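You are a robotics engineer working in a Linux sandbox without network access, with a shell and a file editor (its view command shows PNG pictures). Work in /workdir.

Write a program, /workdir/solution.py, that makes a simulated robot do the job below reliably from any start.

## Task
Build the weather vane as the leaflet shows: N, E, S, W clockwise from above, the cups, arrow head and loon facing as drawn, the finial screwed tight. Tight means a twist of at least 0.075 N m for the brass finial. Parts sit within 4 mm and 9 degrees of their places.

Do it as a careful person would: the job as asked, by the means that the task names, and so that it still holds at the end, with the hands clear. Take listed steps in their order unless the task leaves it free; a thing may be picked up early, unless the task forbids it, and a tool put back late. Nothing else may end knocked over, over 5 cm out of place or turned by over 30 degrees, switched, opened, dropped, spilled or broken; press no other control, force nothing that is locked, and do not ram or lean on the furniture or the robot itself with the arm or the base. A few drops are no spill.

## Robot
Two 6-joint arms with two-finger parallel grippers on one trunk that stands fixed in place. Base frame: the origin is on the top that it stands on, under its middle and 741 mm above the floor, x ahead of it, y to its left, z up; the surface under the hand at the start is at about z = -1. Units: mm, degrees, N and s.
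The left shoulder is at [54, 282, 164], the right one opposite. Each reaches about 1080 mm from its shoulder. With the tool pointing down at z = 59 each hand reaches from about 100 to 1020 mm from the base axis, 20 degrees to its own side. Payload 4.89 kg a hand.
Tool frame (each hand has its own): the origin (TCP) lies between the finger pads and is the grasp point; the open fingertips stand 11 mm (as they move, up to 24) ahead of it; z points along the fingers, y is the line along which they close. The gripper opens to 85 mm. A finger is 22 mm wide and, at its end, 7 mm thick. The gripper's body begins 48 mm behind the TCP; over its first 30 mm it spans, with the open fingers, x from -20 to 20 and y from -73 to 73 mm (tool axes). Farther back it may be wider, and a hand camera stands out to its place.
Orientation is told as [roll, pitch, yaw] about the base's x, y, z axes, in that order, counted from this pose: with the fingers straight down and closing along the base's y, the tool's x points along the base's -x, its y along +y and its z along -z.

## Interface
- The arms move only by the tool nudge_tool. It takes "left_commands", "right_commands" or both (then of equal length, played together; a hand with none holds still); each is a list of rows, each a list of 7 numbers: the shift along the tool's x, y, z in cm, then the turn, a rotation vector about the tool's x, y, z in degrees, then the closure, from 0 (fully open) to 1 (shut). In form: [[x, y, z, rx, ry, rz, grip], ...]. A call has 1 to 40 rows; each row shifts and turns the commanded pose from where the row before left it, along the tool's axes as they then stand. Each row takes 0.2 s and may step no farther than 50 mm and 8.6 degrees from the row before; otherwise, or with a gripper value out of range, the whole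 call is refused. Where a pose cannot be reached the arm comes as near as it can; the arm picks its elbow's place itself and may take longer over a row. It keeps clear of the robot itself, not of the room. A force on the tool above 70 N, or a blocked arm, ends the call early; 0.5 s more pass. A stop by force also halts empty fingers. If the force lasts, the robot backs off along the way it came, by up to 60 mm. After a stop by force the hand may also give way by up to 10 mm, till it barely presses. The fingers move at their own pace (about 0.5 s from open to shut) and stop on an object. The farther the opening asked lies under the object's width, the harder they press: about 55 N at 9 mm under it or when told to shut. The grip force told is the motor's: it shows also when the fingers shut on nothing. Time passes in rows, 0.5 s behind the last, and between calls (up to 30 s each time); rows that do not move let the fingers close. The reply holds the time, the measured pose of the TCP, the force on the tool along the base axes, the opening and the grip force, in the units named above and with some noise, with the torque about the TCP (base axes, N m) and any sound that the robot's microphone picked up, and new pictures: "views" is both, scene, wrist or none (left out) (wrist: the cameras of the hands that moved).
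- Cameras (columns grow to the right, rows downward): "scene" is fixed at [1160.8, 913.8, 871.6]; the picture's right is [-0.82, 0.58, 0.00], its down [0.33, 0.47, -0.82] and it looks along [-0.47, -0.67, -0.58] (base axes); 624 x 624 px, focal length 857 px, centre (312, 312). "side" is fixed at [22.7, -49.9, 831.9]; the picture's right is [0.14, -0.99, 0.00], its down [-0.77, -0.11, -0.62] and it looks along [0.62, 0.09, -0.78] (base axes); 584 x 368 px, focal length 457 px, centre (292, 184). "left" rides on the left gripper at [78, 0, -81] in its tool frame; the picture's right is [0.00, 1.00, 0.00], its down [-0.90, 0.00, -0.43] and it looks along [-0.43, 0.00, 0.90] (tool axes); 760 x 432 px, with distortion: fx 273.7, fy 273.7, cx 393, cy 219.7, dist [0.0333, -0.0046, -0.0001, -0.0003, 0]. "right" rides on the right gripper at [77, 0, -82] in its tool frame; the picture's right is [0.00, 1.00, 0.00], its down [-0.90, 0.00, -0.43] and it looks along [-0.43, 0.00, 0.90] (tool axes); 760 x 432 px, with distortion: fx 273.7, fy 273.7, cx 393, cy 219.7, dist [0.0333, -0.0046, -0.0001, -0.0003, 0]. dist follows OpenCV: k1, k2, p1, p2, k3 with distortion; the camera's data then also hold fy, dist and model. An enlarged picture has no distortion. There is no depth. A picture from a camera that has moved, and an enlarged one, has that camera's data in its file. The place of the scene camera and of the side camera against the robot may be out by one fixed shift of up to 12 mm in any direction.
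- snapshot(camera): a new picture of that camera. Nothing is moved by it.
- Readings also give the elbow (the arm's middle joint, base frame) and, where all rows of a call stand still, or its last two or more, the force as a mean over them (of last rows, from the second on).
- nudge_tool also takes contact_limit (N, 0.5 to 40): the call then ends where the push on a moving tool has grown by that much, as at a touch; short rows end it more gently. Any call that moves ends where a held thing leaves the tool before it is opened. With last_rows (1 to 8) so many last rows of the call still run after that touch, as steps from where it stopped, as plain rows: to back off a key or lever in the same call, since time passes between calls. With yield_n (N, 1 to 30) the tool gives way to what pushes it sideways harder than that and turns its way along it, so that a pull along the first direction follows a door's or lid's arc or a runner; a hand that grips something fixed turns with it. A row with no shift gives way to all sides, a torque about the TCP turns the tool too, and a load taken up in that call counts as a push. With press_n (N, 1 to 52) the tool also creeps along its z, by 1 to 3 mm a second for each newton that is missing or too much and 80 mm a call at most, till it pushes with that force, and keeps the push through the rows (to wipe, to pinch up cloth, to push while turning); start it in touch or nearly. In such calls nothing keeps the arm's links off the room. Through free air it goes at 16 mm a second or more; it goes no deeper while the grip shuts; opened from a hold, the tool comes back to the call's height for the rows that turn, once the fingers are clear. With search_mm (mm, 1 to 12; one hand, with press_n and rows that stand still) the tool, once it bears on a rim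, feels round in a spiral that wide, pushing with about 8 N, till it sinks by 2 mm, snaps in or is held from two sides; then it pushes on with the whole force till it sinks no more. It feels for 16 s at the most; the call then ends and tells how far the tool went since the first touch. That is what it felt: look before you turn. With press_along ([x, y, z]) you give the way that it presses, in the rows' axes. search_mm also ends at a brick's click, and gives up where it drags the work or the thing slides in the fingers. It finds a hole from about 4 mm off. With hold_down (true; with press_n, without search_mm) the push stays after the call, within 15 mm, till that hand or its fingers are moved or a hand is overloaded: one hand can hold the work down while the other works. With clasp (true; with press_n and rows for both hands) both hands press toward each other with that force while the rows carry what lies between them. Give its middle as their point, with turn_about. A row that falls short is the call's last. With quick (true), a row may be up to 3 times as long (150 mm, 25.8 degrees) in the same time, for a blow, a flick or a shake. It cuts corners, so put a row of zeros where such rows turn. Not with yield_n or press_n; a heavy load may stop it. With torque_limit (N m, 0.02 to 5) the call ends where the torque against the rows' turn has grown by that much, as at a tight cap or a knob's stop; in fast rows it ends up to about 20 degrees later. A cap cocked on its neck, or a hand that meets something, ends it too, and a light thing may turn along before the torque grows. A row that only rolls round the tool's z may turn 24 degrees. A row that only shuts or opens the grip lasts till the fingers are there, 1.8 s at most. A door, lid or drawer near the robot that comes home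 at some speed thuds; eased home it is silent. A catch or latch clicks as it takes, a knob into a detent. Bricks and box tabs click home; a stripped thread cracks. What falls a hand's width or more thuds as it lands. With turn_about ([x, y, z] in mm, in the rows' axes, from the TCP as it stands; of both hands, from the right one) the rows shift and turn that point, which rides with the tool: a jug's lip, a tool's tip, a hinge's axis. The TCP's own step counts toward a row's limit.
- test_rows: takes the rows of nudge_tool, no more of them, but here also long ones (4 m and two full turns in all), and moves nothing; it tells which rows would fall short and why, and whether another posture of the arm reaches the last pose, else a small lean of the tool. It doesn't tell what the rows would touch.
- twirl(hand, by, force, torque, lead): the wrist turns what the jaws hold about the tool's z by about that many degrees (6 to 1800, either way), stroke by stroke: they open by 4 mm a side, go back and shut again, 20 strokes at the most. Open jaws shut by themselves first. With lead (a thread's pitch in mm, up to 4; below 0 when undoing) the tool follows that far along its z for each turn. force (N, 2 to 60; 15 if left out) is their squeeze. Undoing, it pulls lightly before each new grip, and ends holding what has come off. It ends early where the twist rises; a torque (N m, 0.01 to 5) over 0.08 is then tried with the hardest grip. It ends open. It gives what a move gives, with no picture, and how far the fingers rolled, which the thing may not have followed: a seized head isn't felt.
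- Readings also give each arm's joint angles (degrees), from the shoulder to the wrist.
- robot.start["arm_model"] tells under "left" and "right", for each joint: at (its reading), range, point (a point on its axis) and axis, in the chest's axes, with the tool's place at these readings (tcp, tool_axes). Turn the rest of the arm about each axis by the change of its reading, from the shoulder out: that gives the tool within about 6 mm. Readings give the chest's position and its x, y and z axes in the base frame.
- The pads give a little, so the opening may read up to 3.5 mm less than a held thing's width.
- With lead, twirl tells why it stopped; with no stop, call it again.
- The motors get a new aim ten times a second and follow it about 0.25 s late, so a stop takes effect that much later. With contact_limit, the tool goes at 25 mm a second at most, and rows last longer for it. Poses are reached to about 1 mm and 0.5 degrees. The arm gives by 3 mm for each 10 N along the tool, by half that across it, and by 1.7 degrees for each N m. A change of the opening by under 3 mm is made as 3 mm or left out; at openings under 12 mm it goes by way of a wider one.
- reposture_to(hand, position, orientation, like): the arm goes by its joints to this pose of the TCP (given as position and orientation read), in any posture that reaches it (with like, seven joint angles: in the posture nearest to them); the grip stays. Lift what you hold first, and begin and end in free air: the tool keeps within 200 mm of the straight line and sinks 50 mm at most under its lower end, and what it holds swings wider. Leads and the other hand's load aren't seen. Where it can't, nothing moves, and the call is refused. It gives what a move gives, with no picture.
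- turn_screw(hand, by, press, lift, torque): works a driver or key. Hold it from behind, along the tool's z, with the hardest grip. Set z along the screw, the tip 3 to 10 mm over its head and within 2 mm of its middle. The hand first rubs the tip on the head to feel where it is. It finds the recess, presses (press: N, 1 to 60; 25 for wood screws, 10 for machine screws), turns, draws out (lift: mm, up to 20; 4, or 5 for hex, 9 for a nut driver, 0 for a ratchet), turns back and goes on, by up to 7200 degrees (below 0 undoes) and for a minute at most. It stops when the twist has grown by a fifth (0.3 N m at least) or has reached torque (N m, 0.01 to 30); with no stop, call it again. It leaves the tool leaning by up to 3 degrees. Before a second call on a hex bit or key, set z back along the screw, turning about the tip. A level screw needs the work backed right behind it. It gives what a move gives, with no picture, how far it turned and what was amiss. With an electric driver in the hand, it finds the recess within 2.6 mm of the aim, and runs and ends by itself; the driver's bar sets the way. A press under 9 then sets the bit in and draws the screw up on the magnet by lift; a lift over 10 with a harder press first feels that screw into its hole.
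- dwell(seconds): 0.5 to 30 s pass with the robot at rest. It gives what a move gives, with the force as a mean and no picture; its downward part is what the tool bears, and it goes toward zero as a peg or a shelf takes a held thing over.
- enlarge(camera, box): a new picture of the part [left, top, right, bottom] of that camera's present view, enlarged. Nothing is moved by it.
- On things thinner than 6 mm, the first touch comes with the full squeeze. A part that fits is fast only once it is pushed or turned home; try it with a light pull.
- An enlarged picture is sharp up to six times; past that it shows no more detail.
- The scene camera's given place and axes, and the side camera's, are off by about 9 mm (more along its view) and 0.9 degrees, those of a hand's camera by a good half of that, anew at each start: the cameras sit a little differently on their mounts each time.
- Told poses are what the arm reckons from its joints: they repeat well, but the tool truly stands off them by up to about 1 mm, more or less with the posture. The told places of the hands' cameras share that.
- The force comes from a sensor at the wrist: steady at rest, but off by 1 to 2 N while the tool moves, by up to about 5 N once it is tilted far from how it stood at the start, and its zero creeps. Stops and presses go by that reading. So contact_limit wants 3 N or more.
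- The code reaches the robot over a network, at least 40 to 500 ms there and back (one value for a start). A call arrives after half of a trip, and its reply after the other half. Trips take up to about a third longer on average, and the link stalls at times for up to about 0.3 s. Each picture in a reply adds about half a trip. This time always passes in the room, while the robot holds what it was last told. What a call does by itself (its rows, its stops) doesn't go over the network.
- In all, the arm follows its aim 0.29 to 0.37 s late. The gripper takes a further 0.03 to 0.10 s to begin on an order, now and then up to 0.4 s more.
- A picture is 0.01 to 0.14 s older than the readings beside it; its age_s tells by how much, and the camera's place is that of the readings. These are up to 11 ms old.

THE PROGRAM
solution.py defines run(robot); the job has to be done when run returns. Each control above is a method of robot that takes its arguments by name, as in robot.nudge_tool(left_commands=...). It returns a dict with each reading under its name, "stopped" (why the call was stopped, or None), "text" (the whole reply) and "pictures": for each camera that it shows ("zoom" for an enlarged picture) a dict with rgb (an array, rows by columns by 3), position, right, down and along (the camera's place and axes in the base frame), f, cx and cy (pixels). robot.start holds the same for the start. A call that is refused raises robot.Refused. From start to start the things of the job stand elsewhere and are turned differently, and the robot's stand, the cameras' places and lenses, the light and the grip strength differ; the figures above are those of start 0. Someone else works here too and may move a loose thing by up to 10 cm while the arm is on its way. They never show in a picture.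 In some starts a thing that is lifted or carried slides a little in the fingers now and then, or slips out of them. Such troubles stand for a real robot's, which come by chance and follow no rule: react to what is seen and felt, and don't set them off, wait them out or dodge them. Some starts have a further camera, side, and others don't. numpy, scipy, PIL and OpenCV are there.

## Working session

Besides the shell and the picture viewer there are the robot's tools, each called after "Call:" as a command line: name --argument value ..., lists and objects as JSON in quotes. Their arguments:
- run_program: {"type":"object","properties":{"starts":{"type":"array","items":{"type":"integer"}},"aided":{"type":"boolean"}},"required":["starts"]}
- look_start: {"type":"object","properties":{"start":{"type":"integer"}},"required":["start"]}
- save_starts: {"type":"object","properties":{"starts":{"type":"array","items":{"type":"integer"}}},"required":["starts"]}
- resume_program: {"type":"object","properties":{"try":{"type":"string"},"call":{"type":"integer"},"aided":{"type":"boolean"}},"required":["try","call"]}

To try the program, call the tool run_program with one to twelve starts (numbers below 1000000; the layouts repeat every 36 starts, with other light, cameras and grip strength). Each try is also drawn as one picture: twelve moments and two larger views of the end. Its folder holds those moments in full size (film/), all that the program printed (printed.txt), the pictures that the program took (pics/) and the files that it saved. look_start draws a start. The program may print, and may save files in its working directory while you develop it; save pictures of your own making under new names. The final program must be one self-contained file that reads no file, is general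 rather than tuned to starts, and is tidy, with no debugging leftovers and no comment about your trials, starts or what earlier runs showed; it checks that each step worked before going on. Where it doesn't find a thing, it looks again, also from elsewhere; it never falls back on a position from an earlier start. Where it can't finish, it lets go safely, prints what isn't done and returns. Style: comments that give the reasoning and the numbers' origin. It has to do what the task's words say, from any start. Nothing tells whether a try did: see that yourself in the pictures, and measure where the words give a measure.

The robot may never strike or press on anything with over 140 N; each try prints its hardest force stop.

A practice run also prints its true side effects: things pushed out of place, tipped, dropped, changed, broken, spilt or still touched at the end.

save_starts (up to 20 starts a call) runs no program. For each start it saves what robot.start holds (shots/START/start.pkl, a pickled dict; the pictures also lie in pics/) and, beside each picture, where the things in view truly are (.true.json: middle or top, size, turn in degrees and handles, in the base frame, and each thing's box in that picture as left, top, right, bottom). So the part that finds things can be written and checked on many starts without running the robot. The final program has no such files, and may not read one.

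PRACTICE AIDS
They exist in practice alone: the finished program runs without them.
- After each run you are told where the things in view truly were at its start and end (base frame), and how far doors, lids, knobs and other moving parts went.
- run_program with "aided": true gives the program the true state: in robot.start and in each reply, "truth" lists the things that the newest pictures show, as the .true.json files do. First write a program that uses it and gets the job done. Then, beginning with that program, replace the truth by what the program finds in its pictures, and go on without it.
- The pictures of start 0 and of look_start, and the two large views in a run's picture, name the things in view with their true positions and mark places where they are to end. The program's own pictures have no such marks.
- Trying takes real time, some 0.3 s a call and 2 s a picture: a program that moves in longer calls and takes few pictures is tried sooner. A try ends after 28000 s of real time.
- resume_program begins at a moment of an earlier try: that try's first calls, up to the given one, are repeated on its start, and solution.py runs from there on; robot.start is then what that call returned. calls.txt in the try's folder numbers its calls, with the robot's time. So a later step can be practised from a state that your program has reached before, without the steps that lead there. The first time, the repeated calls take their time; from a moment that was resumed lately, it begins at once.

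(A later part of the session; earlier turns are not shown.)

View /workdir/w/o.png

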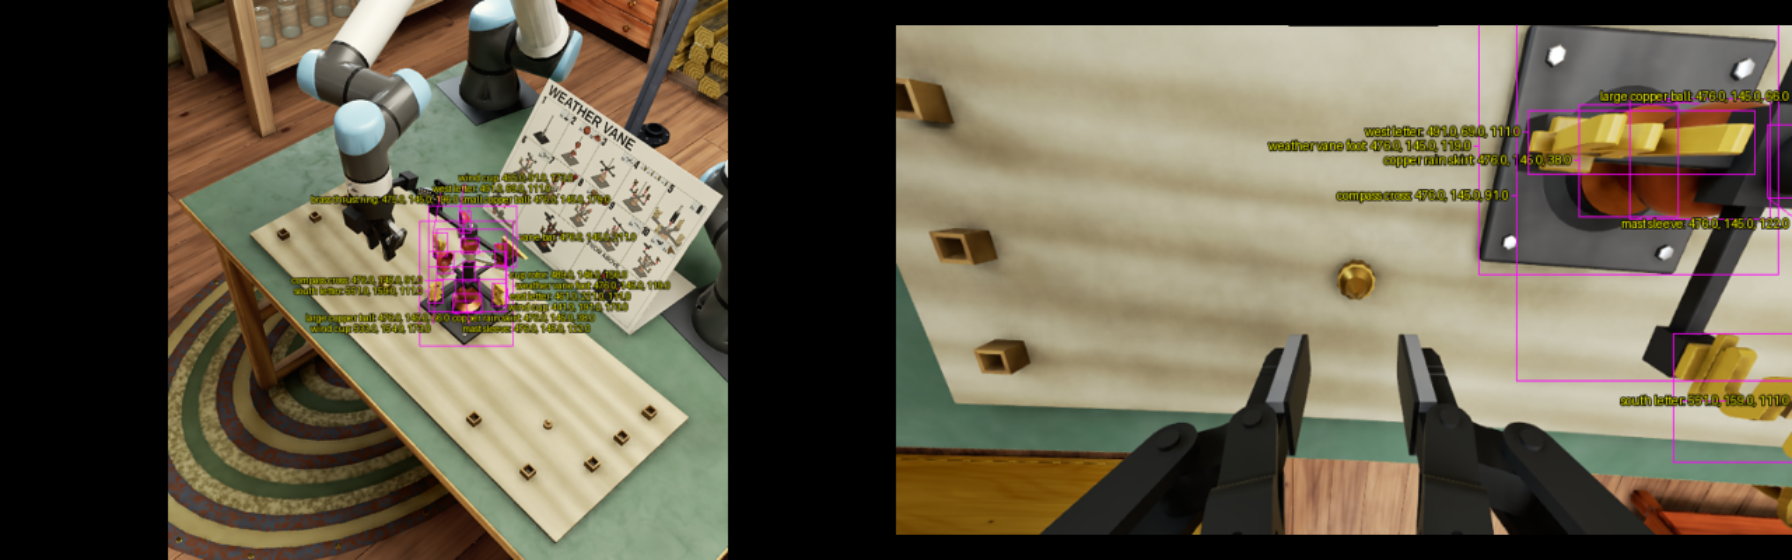

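```bash
cd /workdir && wc -l src/*.py && cat build.py
```

```text
  163 src/a_geometry.py
  170 src/b_parts.py
  225 src/c_vision.py
  190 src/d_arm.py
  164 src/e_world.py
  252 src/f_job.py
  161 src/g_build.py
   68 src/z_dev.py
 1393 total
import sys,glob,re
dev='final' not in sys.argv
out=''
for f in sorted(glob.glob('/workdir/src/[a-y]_*.py')):
    out+=open(f).read()
if dev:
    try: out+='\n\n'+open('/workdir/src/z_dev.py').read()
    except FileNotFoundError: pass
    if len(sys.argv)>2:
        import pickle,numpy as np
        f=glob.glob(f'/workdir/runs/{sys.argv[1]}*')[0]+f'/state{sys.argv[2]}.pkl'
        st=pickle.load(open(f,'rb'))
        for l in st['lens']: l['rgb']=np.zeros((*l['rgb'].shape[:2],0),'u1')
        out=out.replace('#RESUME_HERE','RESUME=%r'%pickle.dumps(st)); print('resume at call',st['calls'],f)
        if len(sys.argv)>3: out+=open(sys.argv[3]).read()
else:
    out=''.join(l for l in out.splitlines(True) if not l.rstrip().endswith('# dev'))
open('/workdir/solution.py','w').write(out)
compile(out,'solution.py','exec'); print(len(out.splitlines()),'lines', 'dev' if dev else 'final')
```

```bash
cd /workdir && cat src/a_geometry.py src/b_parts.py
```

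```text
from dataclasses import dataclass
from functools import cached_property, lru_cache
from itertools import product

import cv2
import numpy as np
from scipy.optimize import linear_sum_assignment
from scipy.spatial import ConvexHull, cKDTree
from scipy.spatial.distance import cdist
from scipy.spatial.transform import Rotation

UP = np.array([0.0, 0.0, 1.0])


# ------------------------------------------------------------------------------------------------
# Poses: 4 x 4 matrices, in mm and degrees
# ------------------------------------------------------------------------------------------------

def pose(position=(0, 0, 0), turn=(0, 0, 0)):
    """A pose from a position and a rotation vector."""
    matrix = np.eye(4)
    matrix[:3, :3] = cv2.Rodrigues(np.radians(np.asarray(turn, float)))[0]
    matrix[:3, 3] = position
    return matrix


def spin(yaw):
    return pose(turn=(0, 0, yaw))


def shifted(matrix, by):
    """The same pose, moved along the base's axes."""
    return pose(by) @ matrix


def inverse(matrix):
    return np.linalg.inv(matrix)


def carry(matrix, points):
    return np.asarray(points, float) @ matrix[:3, :3].T + matrix[:3, 3]


def turn_of(matrix):
    return Rotation.from_matrix(matrix[:3, :3]).as_rotvec(degrees=True)


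def yaw_of(matrix):
    return np.degrees(np.arctan2(matrix[1, 0], matrix[0, 0]))


def angle_between(a, b):
    return np.degrees(np.arctan2(np.linalg.norm(np.cross(a, b)), np.dot(a, b)))


def unit(vector):
    return vector / np.linalg.norm(vector)


def wrap(angle, period=360.0):
    return (angle + period / 2) % period - period / 2


# ------------------------------------------------------------------------------------------------
# Shapes: unions of convex solids, each given by its corner points
# ------------------------------------------------------------------------------------------------

def box(x, y, z):
    """Each extent is a (from, to) pair, or a width about zero."""
    x, y, z = [(-e / 2, e / 2) if np.isscalar(e) else e for e in (x, y, z)]
    return np.array([(a, b, c) for a in x for b in y for c in z], float)


def circle(radius, z, sides=36):
    angle = np.arange(sides) * 2 * np.pi / sides
    return np.column_stack([radius * np.cos(angle), radius * np.sin(angle), np.full(sides, z)])


def square(side, z):
    return np.array([(a * side / 2, b * side / 2, z) for a, b in ((1, 1), (-1, 1), (-1, -1), (1, -1))])


def turned(*profile, sides=36):
    """A solid of revolution about z, from (radius, height) pairs."""
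    return np.vstack([circle(radius, z, sides) for radius, z in profile])


def plate(outline, thickness):
    """An upright plate from its (x, z) outline."""
    return np.array([(x, y, z) for x, z in outline for y in (-thickness / 2, thickness / 2)], float)


class Shape:
    """Convex solids, with sample points on every edge that a picture may show.

    `rims` are the outlines of holes, as (points, normal of the face that they lie on).
    """

    def __init__(self, solids, rims=(), scale=1.0, step=1.5):
        self.solids = [np.asarray(solid) * scale for solid in solids]
        self.planes, edges = [], []
        for solid in self.solids:
            hull = ConvexHull(solid)
            self.planes.append(np.unique(hull.equations.round(5), axis=0))
            for face, (corners, others) in enumerate(zip(hull.simplices, hull.neighbors)):
                for k, other in enumerate(others):
                    n1, n2 = hull.equations[face, :3], hull.equations[other, :3]
                    if other > face and n1 @ n2 < 0.9999:
                        edges.append((*solid[np.delete(corners, k)], n1, n2, 0))
        for points, normal in rims:
            points = np.asarray(points) * scale
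            edges += [(a, b, normal, normal, 1) for a, b in zip(points, np.roll(points, 1, 0))]
        a, b, n1, n2, rim = (np.array(column, float) for column in zip(*edges))
        length = np.linalg.norm(b - a, axis=1)
        count = np.maximum(1, np.round(length / step)).astype(int)
        edge = np.repeat(np.arange(len(a)), count)
        along = (np.concatenate([np.arange(n) for n in count]) + 0.5) / count[edge]
        points = a[edge] + along[:, None] * (b - a)[edge]
        n1, n2, rim = n1[edge], n2[edge], rim[edge] > 0
        # Where solids overlap, an edge is real only if one or three of the four quarters round it
        # are filled; with two it lies in a flat face, with four it is buried.
        sharp = ((n1 * n2).sum(1) < 0.93) & ~rim
        out, across = n1 + n2, n1 - n2
        out /= np.linalg.norm(out, axis=1, keepdims=True)
        across /= np.linalg.norm(across, axis=1, keepdims=True) + 1e-9
        filled = sum(self.depth(points + 0.1 * way) > 0 for way in (out, -out, across, -across))
        keep = ~sharp | (filled % 2 == 1)
        self.points, self.n1, self.n2 = points[keep], n1[keep], n2[keep]
        self.tangents = ((b - a) / length[:, None])[edge][keep]
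        self.lengths = (length / count)[edge][keep]
        self.sharp = (sharp | rim)[keep]
        self.corners = np.vstack(self.solids)
        self.middle = (self.corners.min(0) + self.corners.max(0)) / 2
        self.radius = np.linalg.norm(self.corners - self.middle, axis=1).max()

    @cached_property
    def skin(self):
        """Points all over the solids' faces, one for each 2 mm cube."""
        points = [self.points]
        for solid in self.solids:
            for triangle in solid[ConvexHull(solid).simplices]:
                n = int(np.ptp(triangle, axis=0).max() / 4) + 1
                shares = [(i, j, n - i - j) for i in range(n + 1) for j in range(n + 1 - i)]
                points.append(np.array(shares) @ triangle / n)
        points = np.vstack(points)
        return points[np.unique((points / 2).round(), axis=0, return_index=True)[1]]

    def depth(self, points):
        """How far inside the shape each point lies; outside, minus a lower bound of its distance."""
        return -np.min([(points @ p[:, :3].T + p[:, 3]).max(1) for p in self.planes], axis=0)

    def hides(self, points, eye):
        """Which of the points the shape hides from the eye (all in the shape's frame)."""
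        hidden = np.zeros(len(points), bool)
        for planes in self.planes:
            at_point = points @ planes[:, :3].T + planes[:, 3] + 0.08
            at_eye = planes[:, :3] @ eye + planes[:, 3] + 0.08
            with np.errstate(divide="ignore", invalid="ignore"):
                cut = at_point / (at_point - at_eye)
            enter = np.where(at_point > at_eye, cut, 0).max(1)
            leave = np.where(at_point < at_eye, cut, 1).min(1)
            hidden |= enter < leave
        return hidden


# ------------------------------------------------------------------------------------------------
# The kit, as measured in enlarged pictures. All of it is larger or smaller by one factor, which
# the foot gives. A part's origin is where it bears on the part below.
# ------------------------------------------------------------------------------------------------

X_AXIS, Y_AXIS = np.eye(3)[:2]
MAST_TOP = 233.0
SOCKET = 14.0  # height of the arms' sockets and of the wooden holders
PEG = 12.5  # length of the square pegs that go into them
CARD, LEAN = 312.0, pose(turn=(-30, 0, 0))  # the leaflet's height and slant


@dataclass
class Design:
    name: str
    solids: list
    rims: list
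    fold: int  # in how many turns about z it looks the same; 0 for a round part
    pinches: list  # where the pads may hold it: (centre, closing direction, width)
    stand: tuple = None  # what it is laid out on, as (solid, height)


def foot_solids():
    bolt = carry(spin(30), turned((4.8, 7.4), (4.8, 12), sides=6))
    return [np.vstack([square(126, 0), box(130, 130, (2, 7.4))]),
            turned((40.2, 7.4), (30, 14)), turned((30, 14), (27, 22)),
            turned((9.9, 22), (9.9, 75), (6.6, 79.5)),
            np.vstack([box(13.8, 13.8, (79.5, 88)), square(10.4, 94)]),
            turned((4.5, 94), (4.5, 222.5), (4.1, 224), (4.1, 231), (3, MAST_TOP), sides=18),
            *(bolt + corner for corner in square(100, 0))]


def leaflet_solids():
    """A card that leans back by 30 degrees from its lower edge, and the flap that it stands on."""
    return [carry(LEAN, box(436, (0, 2), (0, CARD))), box(436, (2, 150), (0, 2))]


def tube(name, radius, height):
    solid = turned((radius, 0), (radius, height - 0.6), (radius - 0.6, height))
    holds = np.arange(height - min(height / 2, 11), 0, -14)
    return Design(name, [solid], [(circle(5, height), UP), (circle(5, 0), -UP)], 0,
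                  [((0, 0, z), Y_AXIS, 2 * radius) for z in holds])


def ball(name, radius, height, bore):
    angle = np.linspace(-1, 1, 13) * np.arcsin(height / 2 / radius)
    solid = turned(*zip(radius * np.cos(angle), height / 2 + radius * np.sin(angle)))
    return Design(name, [solid], [(circle(bore, height), UP), (circle(bore, 0), -UP)], 0,
                  [((0, 0, height / 2), Y_AXIS, 2 * radius)])


def spider(name, count, length, hub, bore, pinches):
    """A hub with arms that end in sockets."""
    solids, rims = [hub], [(bore, UP)]
    for arm in (spin(360 * k / count) for k in range(count)):
        solids += [carry(arm, box((length - 9, length + 9), 18, (0, SOCKET))),
                   carry(arm, box((10, length - 9), 7.8, (0, 8)))]
        rims.append((carry(arm, square(12.4, SOCKET) + (length, 0, 0)), UP))
    return Design(name, solids, rims, count, pinches)


def pegged(name, solids, fold, pinches, rims=()):
    """An ornament on a collar and a square peg."""
    peg = np.vstack([box(10, 10, (1 - PEG, 0)), square(8, -PEG)])
    return Design(name, [peg, box(16, 16, (0, 4)), *solids], list(rims), fold, pinches,
                  (box(18.8, 18.8, (0, SOCKET + 0.2)), SOCKET + 0.2))


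def letter(name, *lines):
    """Strokes of 5.2 x 6 mm with eight-sided ends, on a bar."""
    end = carry(spin(22.5), circle(2.8, 0, 8))[:, :2]
    strokes = [plate(np.vstack([end + a, end + b]), 6) for line in lines for a, b in zip(line, line[1:])]
    return pegged(name, [box(30, 6, (4, 7)), box(16, 6, (7, 9.2)), *strokes], 2 if name == "W" else 1,
                  [((0, 0, 24), Y_AXIS, 6)])


def cup():
    angle = np.radians(np.arange(0, 90, 12))
    mouth = pose((0, 4, 23), (90, 0, 0))  # the dome points along -y
    return pegged("cup", [carry(mouth, turned(*zip(17 * np.cos(angle), 17 * np.sin(angle)))),
                          box(12, 4, (4, 8))],
                  1, [((0, -4.5, 21), Y_AXIS, 17)], [(carry(mouth, circle(15.4, 0)), Y_AXIS)])


def designs():
    hub = turned((12, 0), (12, 21.4), (11.4, 22))
    ring = tube("ring", 11, 8)
    ring.stand = (turned((8, 0), (8, 8)), 8.0)
    low, mid, top = 11.6, 24.6, 37.6
    loon = [[(-57.7, 16.9), (-39.7, 4), (29.9, 4), (38.8, 11.9), (33.3, 22.8), (5, 30.4), (-24.7, 28.8)],
            [(20.9, 24.8), (34.5, 22), (33.2, 42.7), (20.3, 43.3)],
            [(33.2, 42.7), (20.3, 43.3), (18.2, 46.7), (21, 54.5), (29.7, 57.5), (60.7, 47.7)]]
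    return [
        Design("skirt", [turned((28, 0), (28, 1.8), (15, 9)), turned((15, 9), (15, 20))],
               [(circle(10.4, 20), UP), (circle(10.4, 0), -UP)], 0, [((0, 0, 16), Y_AXIS, 30)]),
        ball("large ball", 24, 38, 10.4),
        # The arms stand on the hub's flats, so the pads take it by two corners.
        spider("cross", 4, 80, box(32, 32, (0, 14)), square(14.3, 14),
               [((0, 0, 8), unit(X_AXIS + Y_AXIS), 45.2)]),
        letter("N", [(-11, low), (-11, top), (11, low), (11, top)]),
        letter("E", [(10, low), (-10, low), (-10, top), (10, top)], [(-10, mid), (5.7, mid)]),
        letter("S", [(10, top), (-6, top), (-10, top - 6.4), (-6, mid + 0.5), (6, mid - 0.5),
                     (10, low + 6.4), (6, low), (-10, low)]),
        letter("W", [(-14.3, top), (-7.7, low), (0, 31), (7.7, low), (14.3, top)]),
        tube("sleeve", 11, 50),
        spider("rotor", 3, 60, hub, circle(5, 22), [((0, 0, 16), Y_AXIS, 24), ((0, 0, 16), X_AXIS, 24)]),
        cup(), cup(), cup(),
        ball("small ball", 16, 25.8, 5),
        ring,
        spider("bar", 2, 90, hub, circle(5, 22), [((0, 0, 12), Y_AXIS, 24)]),
        pegged("loon", [plate(outline, 5) for outline in loon], 1, [((0, 0, 18), Y_AXIS, 5)]),
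        pegged("arrow", [plate([(-14, 4), (-14, 33.6), (40, 19)], 6), box(12, 5.6, (4, 12))], 1,
               [((0, 0, 19), Y_AXIS, 6)]),
        Design("finial", [turned((12.2, 0), (12.2, 11.2)), turned((11, 11.2), (5, 15.3)),
                          turned((5, 15.3), (7, 21.2), (1.2, 35))], [], 0, [((0, 0, 5.6), Y_AXIS, 24.4)]),
    ]


def steps():
    """The leaflet's steps in their order: (part, the part that carries it, its place on that).

    The foot's x is east and its y north. A ring of arms is turned as drawn, and so is what stands
    on it: the letters read outwards, the cups' domes lead clockwise, loon and arrow face one way.
    """
    def on_mast(name, z, yaw=0):
        return name, "foot", pose((0, 0, z)) @ spin(yaw)

    def on_arm(name, carrier, length, bearing, yaw=0):
        return name, carrier, spin(bearing) @ pose((length, 0, SOCKET)) @ spin(yaw)

    return [on_mast("skirt", 22), on_mast("large ball", 42), on_mast("cross", 80),
            *(on_arm(name, "cross", 80, bearing) for name, bearing in zip("NESW", (90, 0, -90, 180))),
            on_mast("sleeve", 94), on_mast("rotor", 144, -90),
            *(on_arm("cup", "rotor", 60, bearing) for bearing in (0, 120, -120)),
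            on_mast("small ball", 166), on_mast("ring", 192), on_mast("bar", 200),
            on_arm("loon", "bar", 90, 180, 180), on_arm("arrow", "bar", 90, 0),
            on_mast("finial", 222)]


class Thing:
    """Something on the table: its shape, and its place as last seen (None while that is unknown)."""

    def __init__(self, name, shape, place=None):
        self.name, self.shape, self.place = name, shape, place


class Part(Thing):
    def __init__(self, design, scale):
        super().__init__(design.name, Shape(design.solids, design.rims, scale))
        self.fold = design.fold
        self.pinches = [(np.multiply(centre, scale), way, width * scale)
                        for centre, way, width in design.pinches]
        self.stand, self.laid_out = None, np.eye(4)
        if design.stand:
            solid, height = design.stand
            self.stand = Thing("stand", Shape([solid], scale=scale))
            self.laid_out = pose((0, 0, height * scale))
        self.seated = False

    def stands_at(self, place):
        self.place = place
        if self.stand:
            self.stand.place = place @ inverse(self.laid_out)

    def lookalikes(self, place):
        """All the poses that are the same as this one to look at."""
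        count = self.fold or 24
        return [place @ spin(360 * k / count) for k in range(count)]
```

```bash
cd /workdir && cat src/c_vision.py src/d_arm.py
```

```text
# ------------------------------------------------------------------------------------------------
# Seeing: a shape's edges are fitted to the edges in enlarged pictures
# ------------------------------------------------------------------------------------------------

def camera_pose(picture):
    """The told pose of a picture's camera: its axes are right, down and along."""
    axes = np.column_stack([picture["right"], picture["down"], picture["along"]])
    matrix = pose(picture["position"])
    matrix[:3, :3] = Rotation.from_matrix(axes).as_matrix()
    return matrix


class View:
    """An enlarged picture (these have no distortion) and the pose of its camera."""

    def __init__(self, picture, mounting_error=np.eye(4)):
        self.rgb = np.asarray(picture["rgb"])
        self.told = camera_pose(picture)
        self.camera = self.told @ mounting_error
        self.focal = float(picture["f"])
        self.centre = np.array([picture["cx"], picture["cy"]], float) - 0.5
        self.size = np.array(self.rgb.shape[1::-1])
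        self._edges = {}

    def pixels(self, points, camera=None):
        local = carry(inverse(self.camera if camera is None else camera), points)
        return self.centre + self.focal * local[..., :2] / np.maximum(local[..., 2:], 1.0)

    def on_level(self, pixels, z):
        """Where the rays through these pixels meet the level z."""
        flat = (np.asarray(pixels, float) - self.centre) / self.focal
        rays = np.concatenate([flat, np.ones_like(flat[..., :1])], -1) @ self.camera[:3, :3].T
        return self.camera[:3, 3] + rays * (z - self.camera[2, 3]) / rays[..., 2:]

    def px_per_mm(self, point):
        return self.focal / max(carry(inverse(self.camera), point)[2], 1.0)

    def edges(self, blur):
        """Colour gradient as strength * (cos, sin) of twice its angle, so that its sign drops out."""
        if blur not in self._edges:
            # The root lifts the faint edges between the faces of black parts.
            image = cv2.GaussianBlur(np.sqrt(self.rgb.astype(np.float32) * 255 + 1000), (0, 0), blur)
            gx, gy = (cv2.Sobel(image, -1, *order, scale=blur / 8) for order in ((1, 0), (0, 1)))
            xx, yy, xy = (gx * gx).sum(2), (gy * gy).sum(2), (gx * gy).sum(2)
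            self._edges[blur] = np.dstack([xx - yy, 2 * xy]) / np.sqrt(xx + yy + 1e-3)[..., None]
        return self._edges[blur]


class Outline:
    """The edge points of a placed shape that a view shows, with their pixels and edge normals.

    `screens` are the (shape, pose) pairs of other things that may stand in front of it.
    """

    def __init__(self, view, shape, place, screens=(), camera=None, most=500, framed=True):
        camera = view.camera if camera is None else camera
        eye = carry(inverse(place), camera[:3, 3])
        front1 = ((eye - shape.points) * shape.n1).sum(1) > 0
        front2 = ((eye - shape.points) * shape.n2).sum(1) > 0
        index = np.flatnonzero((front1 != front2) | (shape.sharp & front1))
        index = index[::1 + len(index) // most]
        index = index[~shape.hides(shape.points[index], eye)]
        whole = max(len(index), 1)
        world = carry(place, shape.points[index])
        pixels = view.pixels(world, camera)
        shown = ((pixels > 3) & (pixels < view.size - 4)).all(1) | (not framed)
        for screen, where in screens:
            local = inverse(where)
            shown[shown] = ~screen.hides(carry(local, world[shown]), carry(local, camera[:3, 3]))
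        index, world, self.pixels = index[shown], world[shown], pixels[shown]
        run = view.pixels(world + shape.tangents[index] @ place[:3, :3].T, camera) - self.pixels
        stretch = np.linalg.norm(run, axis=1) + 1e-9
        self.points = shape.points[index]
        self.normals = run[:, ::-1] * (1, -1) / stretch[:, None]
        self.doubled = np.column_stack([self.normals[:, 0] ** 2 - self.normals[:, 1] ** 2,
                                        2 * self.normals[:, 0] * self.normals[:, 1]])
        # An edge between two visible faces may have no contrast, so it counts half.
        self.weights = shape.lengths[index] * stretch * np.where(front1[index] == front2[index], 0.5, 1)
        self.weights /= self.weights.mean() if len(index) else 1
        self.shown = len(index) / whole

    def profiles(self, view, offsets, blur):
        """Edge strength across each point, at these pixel offsets along its normal."""
        if not len(self.pixels):
            return np.zeros((0, len(offsets)))
        at = (self.pixels[:, None] + offsets[:, None] * self.normals[:, None]).astype(np.float32)
        sampled = cv2.remap(view.edges(blur), at[..., 0], at[..., 1], cv2.INTER_LINEAR)
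        return np.maximum((sampled * self.doubled[:, None]).sum(2), 0)


EDGE = 4.0  # strength that counts as half an edge: grain and wood give under 2, outlines 10 to 40


def adjust(sights, start, spread, reaches):
    """Fit numbers on which poses depend, so that the shapes' edges fall on those in the pictures.

    A sight is (view, shape, screens, poses), where poses(numbers) gives the shape's pose and the
    camera's. `spread` tells how far each number may be from its start, and `reaches` how far
    (mm) edges are sought in each round.
    """
    start, spread = np.asarray(start, float), np.asarray(spread, float)
    numbers = start.copy()
    for reach in reaches:
        found = []
        for view, shape, screens, poses in sights:
            place, camera = poses(numbers)
            outline = Outline(view, shape, place, screens, camera)
            zoom = view.px_per_mm(carry(place, shape.middle))
            span = int(np.clip(2 * reach * zoom, 4, 90))
            profile = outline.profiles(view, np.arange(-span, span + 1.0), 2 if span > 16 else 1)
            before, mid, after = profile[:, :-2], profile[:, 1:-1], profile[:, 2:]
            peak = (mid >= before) & (mid > after)
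            offset = np.arange(1 - span, span) + np.where(
                peak, (after - before) / (2 * (2 * mid - before - after) + 1e-6), 0)
            strength = peak * mid ** 2 / (mid ** 2 + EDGE ** 2) * np.minimum(mid / 25, 1) ** 0.3
            found.append((view, poses, outline, offset, strength, zoom))
        for width in (reach, reach * 0.7, reach * 0.5):
            normal, pull = np.diag(1 / spread ** 2), (start - numbers) / spread ** 2
            for view, poses, outline, offset, strength, zoom in found:
                def across(trial):
                    place, camera = poses(trial)
                    moved = view.pixels(carry(place, outline.points), camera) - outline.pixels
                    return (moved * outline.normals).sum(1)

                now = across(numbers)
                slopes = np.column_stack([(across(numbers + 0.01 * way) - now) / 0.01
                                          for way in np.diag(spread)]) / spread
                sigma = max(width * zoom, 1.0)
                liking = strength * np.exp(-0.5 * ((offset - now[:, None]) / sigma) ** 2)
                best = np.arange(len(now)), liking.argmax(1)
                # Neighbouring points share their errors, hence the generous 2 px of noise each.
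                weight = outline.weights * liking[best] / (4 + sigma ** 2)
                normal += slopes.T @ (slopes * weight[:, None])
                pull += slopes.T @ (weight * (offset[best] - now))
            numbers += np.linalg.solve(normal, pull)
    return numbers


def agreement(view, shape, place, screens=()):
    """The share (0 to 1) of a placed shape's visible edges that the picture shows too."""
    outline = Outline(view, shape, place, screens)
    if outline.shown < 0.15:
        return 0.0
    slack = max(0.45 * view.px_per_mm(carry(place, shape.middle)), 1.0)
    strength = outline.profiles(view, np.linspace(-slack, slack, 7), 1).max(1)
    return float(np.average(strength ** 2 / (strength ** 2 + EDGE ** 2), weights=outline.weights))


def refine(views, shape, place, spread, screens=(), reaches=(2.0, 1.0, 0.5, 0.3), frame=None):
    """The best pose near `place`, and its agreement.

    `spread` holds three shifts and three turns in `frame` (else: the base's axes at the place).
    """
    frame = pose(place[:3, 3]) if frame is None else frame
    local = inverse(frame) @ place

    def moved(numbers):
        return frame @ pose(numbers[:3], numbers[3:]) @ local

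    sights = [(view, shape, screens, lambda numbers, view=view: (moved(numbers), view.camera))
              for view in views]
    place = moved(adjust(sights, np.zeros(6), np.maximum(spread, 1e-3), reaches))
    return place, np.mean([agreement(view, shape, place, screens) for view in views])


def candidates(view, shape, rests, spots, known=(), tolerance=2.5, most=3):
    """The poses that fit best of all (rest pose, shifted to one of the spots), best first.

    The picture's edges are sorted into eight directions and widened by the tolerance (mm), so
    that a coarse grid of spots and turns is enough. What belongs to the `known` (shape, pose)
    pairs, or lies outside the picture, counts as a poor match.
    """
    middles = view.pixels(spots + carry(rests[0], shape.middle))
    spots = spots[((middles > 0) & (middles < view.size)).all(1)]
    if not len(spots):
        return []
    edges = view.edges(1)
    strength = np.linalg.norm(edges, axis=2) + 1e-6
    disc = cv2.getStructuringElement(
        cv2.MORPH_ELLIPSE, (2 * int(tolerance * view.px_per_mm(spots.mean(0)) + 0.5) + 1,) * 2)
    taken = np.zeros(strength.shape, np.uint8)
    for other, where in known:
        for solid in other.solids:
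            corners = np.clip(view.pixels(carry(where, solid)), -1e4, 1e4).astype(np.int32)
            cv2.fillConvexPoly(taken, cv2.convexHull(corners), 1)
    taken = cv2.dilate(taken, disc) > 0
    maps = np.full((8, view.size[1] + 2, view.size[0] + 2), 0.3, np.float32)
    for k, way in enumerate(circle(1, 0, 8)[:, :2].astype(np.float32)):
        match = np.maximum(edges @ way / strength, 0) ** 2 * strength ** 2 / (strength ** 2 + 4 * EDGE ** 2)
        match[taken] = 0
        maps[k, 1:-1, 1:-1] = np.maximum(0.7 * cv2.dilate(match, disc) + 0.3 * match, 0.3 * taken)
    to_camera = inverse(view.camera)
    # Within a cell of 150 mm a shape shows much the same edges.
    cell = np.unique(spots[:, :2] // 150, axis=0, return_inverse=True)[1].ravel()
    scores, turns = np.zeros(len(spots)), np.zeros(len(spots), int)
    for inside in (np.flatnonzero(cell == k) for k in range(cell.max() + 1)):
        centre = spots[inside].mean(0)
        shifts = ((spots[inside] - centre) @ to_camera[:3, :3].T).astype(np.float32)
        for turn, rest in enumerate(rests):
            outline = Outline(view, shape, shifted(rest, centre), most=120, framed=False)
            local = carry(to_camera @ shifted(rest, centre), outline.points).astype(np.float32)
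            x, y, z = (local[:, k] + shifts[:, k, None] for k in range(3))
            column, row = (np.clip(view.focal * a / z + view.centre[k] + 1.5, 0, view.size[k] + 1).astype(int)
                           for k, a in enumerate((x, y)))
            way = np.round(np.arctan2(*outline.doubled.T[::-1]) * 4 / np.pi).astype(int) % 8
            score = maps[way, row, column] @ outline.weights / len(way)
            better = score > scores[inside]
            scores[inside[better]], turns[inside[better]] = score[better], turn
    found = []
    for _ in range(most):
        best = scores.argmax()
        found.append((scores[best], shifted(rests[turns[best]], spots[best])))
        scores[np.linalg.norm(spots - spots[best], axis=1) < 15] = 0
    return found


def turns_of(shape, rest, fold, tolerance=2.5):
    """A rest pose turned about the vertical, in steps that move no point by over twice the tolerance."""
    if fold == 0:
        return [rest]
    radius = np.linalg.norm(carry(rest, shape.corners)[:, :2], axis=1).max()
    count = int(np.ceil(np.pi * radius / tolerance / fold))
    return [spin(360 * k / fold / count) @ rest for k in range(count)]


# ------------------------------------------------------------------------------------------------
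# The arms
# ------------------------------------------------------------------------------------------------

STRAIGHT_DOWN = np.diag([-1.0, 1.0, -1.0, 1.0])  # the tool's axes at the orientation [0, 0, 0]
FULL_GAP = 85.0


class Mishap(Exception):
    """A step didn't go as planned."""


def tool_axes(yaw, tilt=0):
    """The tool pointing down, then tilted so that the camera's side goes up, then turned."""
    return spin(yaw) @ pose(turn=(0, tilt, 0)) @ STRAIGHT_DOWN


def between(a, b, share):
    turn = pose(turn=share * turn_of(inverse(a) @ b))
    return shifted(a @ turn, share * (b - a)[:3, 3])


def distance(a, b):
    """From one pose to another: (mm, degrees)."""
    return np.linalg.norm((b - a)[:3, 3]), np.linalg.norm(turn_of(inverse(a) @ b))


def fingertip(gap):
    """How far the tips stand ahead of the TCP: the pads swing on links of 57 mm (11 to 24 mm)."""
    return np.sqrt(57.15 ** 2 - (gap / 2 - 5.2) ** 2) - 32.8


@lru_cache(None)
def fingers_shape(gap):
    """Pads, links and palm in the tool's frame, as measured in the other hand's pictures."""
    half, tip = gap / 2, fingertip(gap)
    links = [(half + 2, tip - 33), (half + 14, tip - 33), (half + 28, tip - 45), (half / 2 + 52, -62),
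             (half / 4 + 61, -88), (8, -76)]
    finger = [box(22, (half, half + 7), (tip - 37.5, tip)),
              box(16, (half + 7, half + 13.5), (tip - 42, tip - 5)),
              np.array([(x, y, z) for x in (-20, 20) for y, z in links])]
    return Shape([*finger, *(solid * (1, -1, 1) for solid in finger), box(40, 46, (-78, -48))], step=20)


@lru_cache(None)
def body_shape():
    """The palm, the motor's housing, the plug's box and the camera on its bracket."""
    return Shape([box(40, 46, (-78, -48)), box(44, 86, (-90, -78)),
                  turned((30, -80), (39, -98), (44, -190), sides=12), box((-57, -30), 32, (-120, -81)),
                  plate([(87, -81), (97, -104), (74, -116), (38, -130), (38, -112), (64, -91)], 27)], step=20)


@lru_cache(None)
def hand_shape(gap):
    return Shape(fingers_shape(gap).solids + body_shape().solids[1:], step=20)


class Chain:
    """The arm's kinematics, from the model that the robot tells."""

    def __init__(self, model, chest):
        self.joints = np.flatnonzero(np.linalg.norm(model["axis"], axis=1))
        self.at, self.range, self.axes, self.points = (
            np.array(model[key], float)[self.joints] for key in ("at", "range", "axis", "point"))
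        self.points += chest
        self.tool = pose(np.add(model["tcp"], chest))
        self.tool[:3, :3] = Rotation.from_matrix(np.transpose(model["tool_axes"])).as_matrix()

    def forward(self, angles):
        """The tool's pose, and a point and the direction of each joint's axis."""
        moved, points, axes = np.eye(4), [], []
        for point, axis, angle in zip(self.points, self.axes, angles - self.at):
            points.append(carry(moved, point))
            axes.append(moved[:3, :3] @ axis)
            moved = moved @ pose(point, axis * angle) @ pose(-point)
        return moved @ self.tool, np.array(points), np.array(axes)

    def solve(self, target):
        """Joint angles for a pose, elbow up as at the start; None if it is out of reach."""
        angles = self.at.copy()
        for _ in range(30):
            now, points, axes = self.forward(angles)
            # The last joint only rolls the tool, so the other five place it first.
            miss = np.r_[(target - now)[:3, 3], 250 * np.cross(now[:3, 2], target[:3, 2])]
            if np.linalg.norm(miss) < 0.5:
                angles[5] = wrap(angles[5] + yaw_of(inverse(now) @ target) * np.sign(axes[5] @ now[:3, 2]))
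                inside = (angles > self.range[:, 0] + 6) & (angles < self.range[:, 1] - 6)
                return angles if inside.all() else None
            swing = axes - np.outer(axes @ now[:3, 2], now[:3, 2])
            slopes = np.hstack([np.cross(axes, now[:3, 3] - points), 250 * swing])[:5].T
            step = np.degrees(np.linalg.lstsq(slopes, miss, rcond=None)[0])
            angles[:5] += step * min(1, 25 / np.abs(step).max())
        return None

    def limbs(self, angles):
        """Balls that fill the arm from shoulder to wrist, as rows of (x, y, z, radius)."""
        tool, (base, shoulder, elbow, wrist, knuckle, _), _ = self.forward(angles)
        aside = unit((shoulder - base) * (1, 1, 0))  # the upper arm stands off to this side
        links = [(shoulder - 100 * aside, shoulder + 20 * aside, 62), (shoulder, elbow + 131 * aside, 52),
                 (elbow, elbow + 131 * aside, 62), (elbow, wrist, 45), (wrist, knuckle, 60),
                 (knuckle, carry(tool, (0, 0, -242)), 60), (*carry(tool, [(0, 0, -242), (0, 0, -150)]), 48)]
        return np.vstack([np.linspace((*a, radius), (*b, radius), 2 + int(np.linalg.norm(b - a) / 30))
                          for a, b, radius in links])


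class Arm:
    """One arm with its gripper and camera."""

    def __init__(self, robot, side):
        self.robot, self.side = robot, side
        self.chain = Chain(robot.start["arm_model"][side], robot.start["chest position"])
        self.lens = robot.start["pictures"][side]
        self.read(robot.start)
        self.mount = inverse(self.tool) @ camera_pose(self.lens)
        self.mounting_error = np.eye(4)
        self.opening = FULL_GAP

    def read(self, reply):
        self.tool = pose(reply[f"{self.side}_position"])
        self.tool[:3, :3] = Rotation.from_euler("xyz", reply[f"{self.side}_orientation"], True).as_matrix()
        self.tool = self.tool @ STRAIGHT_DOWN
        self.gap = reply[f"{self.side}_finger_gap"]
        self.force = np.array(reply[f"{self.side}_ft_force"])
        self.angles = np.array(reply[f"{self.side}_joint angles"])[self.chain.joints]
        return reply

    def send(self, steps, **options):
        """Play steps, each a pose in the tool's frame as it then stands. Tells why it stopped."""
        rows = [[*map(float, np.r_[step[:3, 3] / 10, turn_of(step)]), 1 - self.opening / FULL_GAP]
                for step in steps]
        for first in range(0, len(rows), 40):
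            commands = {f"{self.side}_commands": rows[first:first + 40]}
            stopped = self.read(self.robot.nudge_tool(**commands, **options))["stopped"]
            if stopped:
                log("   stop:", "touch" if "as much as was asked" in stopped else stopped[:130])  # dev
                return stopped
        return None

    def follow(self, path, speed=200, **options):
        """Move straight from pose to pose, at up to `speed` mm/s and 40 degrees/s."""
        poses = [self.tool]
        for goal in path:
            start = poses[-1]
            mm, degrees = distance(start, goal)
            count = max(int(np.ceil(max(mm / (0.2 * speed), degrees / 8))), 1)
            # Fast legs begin and end with a half step, so that the arm doesn't cut the corners.
            shares = (np.arange(count) + 0.5) / count if speed > 50 and count > 1 else np.arange(1, count) / count
            poses += [between(start, goal, share) for share in shares] + [goal]
        return self.send([inverse(a) @ b for a, b in zip(poses, poses[1:])], **options)

    def go(self, *path, speed=200, **options):
        stopped = self.follow(path, speed, **options)
        if stopped:
            raise Mishap(f"the {self.side} arm was stopped: {stopped}")
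        if distance(self.tool, path[-1])[0] > 8:
            raise Mishap(f"the {self.side} arm fell short")

    def settle(self, goal):
        """Steps add up in the arm's aim, so repeating the remaining miss overcomes joint friction."""
        for _ in range(4):
            mm, degrees = distance(self.tool, goal)
            if mm < 0.4 and degrees < 0.35:
                return
            self.go(between(self.tool, goal, 0.8))

    def open_to(self, opening):
        self.opening = float(np.clip(opening, 0, FULL_GAP))
        self.send([np.eye(4)])

    def look(self, points, margin=8):
        """An enlarged view that holds these points, and `margin` mm round them."""
        local = carry(inverse(self.tool @ self.mount @ self.mounting_error), points)
        flat = local[:, :2] / np.maximum(local[:, 2:], 20)
        square_radius = np.minimum((flat ** 2).sum(1, keepdims=True), 3)
        flat *= 1 + self.lens["dist"][0] * square_radius + self.lens["dist"][1] * square_radius ** 2
        pixels = flat * self.lens["f"] + (self.lens["cx"], self.lens["cy"])
        size = np.array(self.lens["rgb"].shape[1::-1])
        extent = np.ptp(pixels, axis=0) + 2 * margin * self.lens["f"] / max(local[:, 2].min(), 60)
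        extent = size * np.clip((extent / size).max(), 1 / 6, 1)  # sharp up to six times
        corner = np.clip((pixels.min(0) + pixels.max(0) - extent) / 2, 0, size - extent)
        reply = self.robot.enlarge(camera=self.side, box=[int(v) for v in (*corner, *(corner + extent))])
        return View(reply["pictures"]["zoom"], self.mounting_error)

    def viewpoint(self, point, yaw, lean, away, tilt=0):
        """The tool pose whose camera is `away` mm from the point, `lean` degrees off its vertical."""
        axes = tool_axes(yaw, tilt)
        eye = point + carry(spin(yaw) @ pose(turn=(0, -lean, 0)), (0, 0, away))
        return shifted(axes, eye - carry(axes, self.mount[:3, 3]))
```

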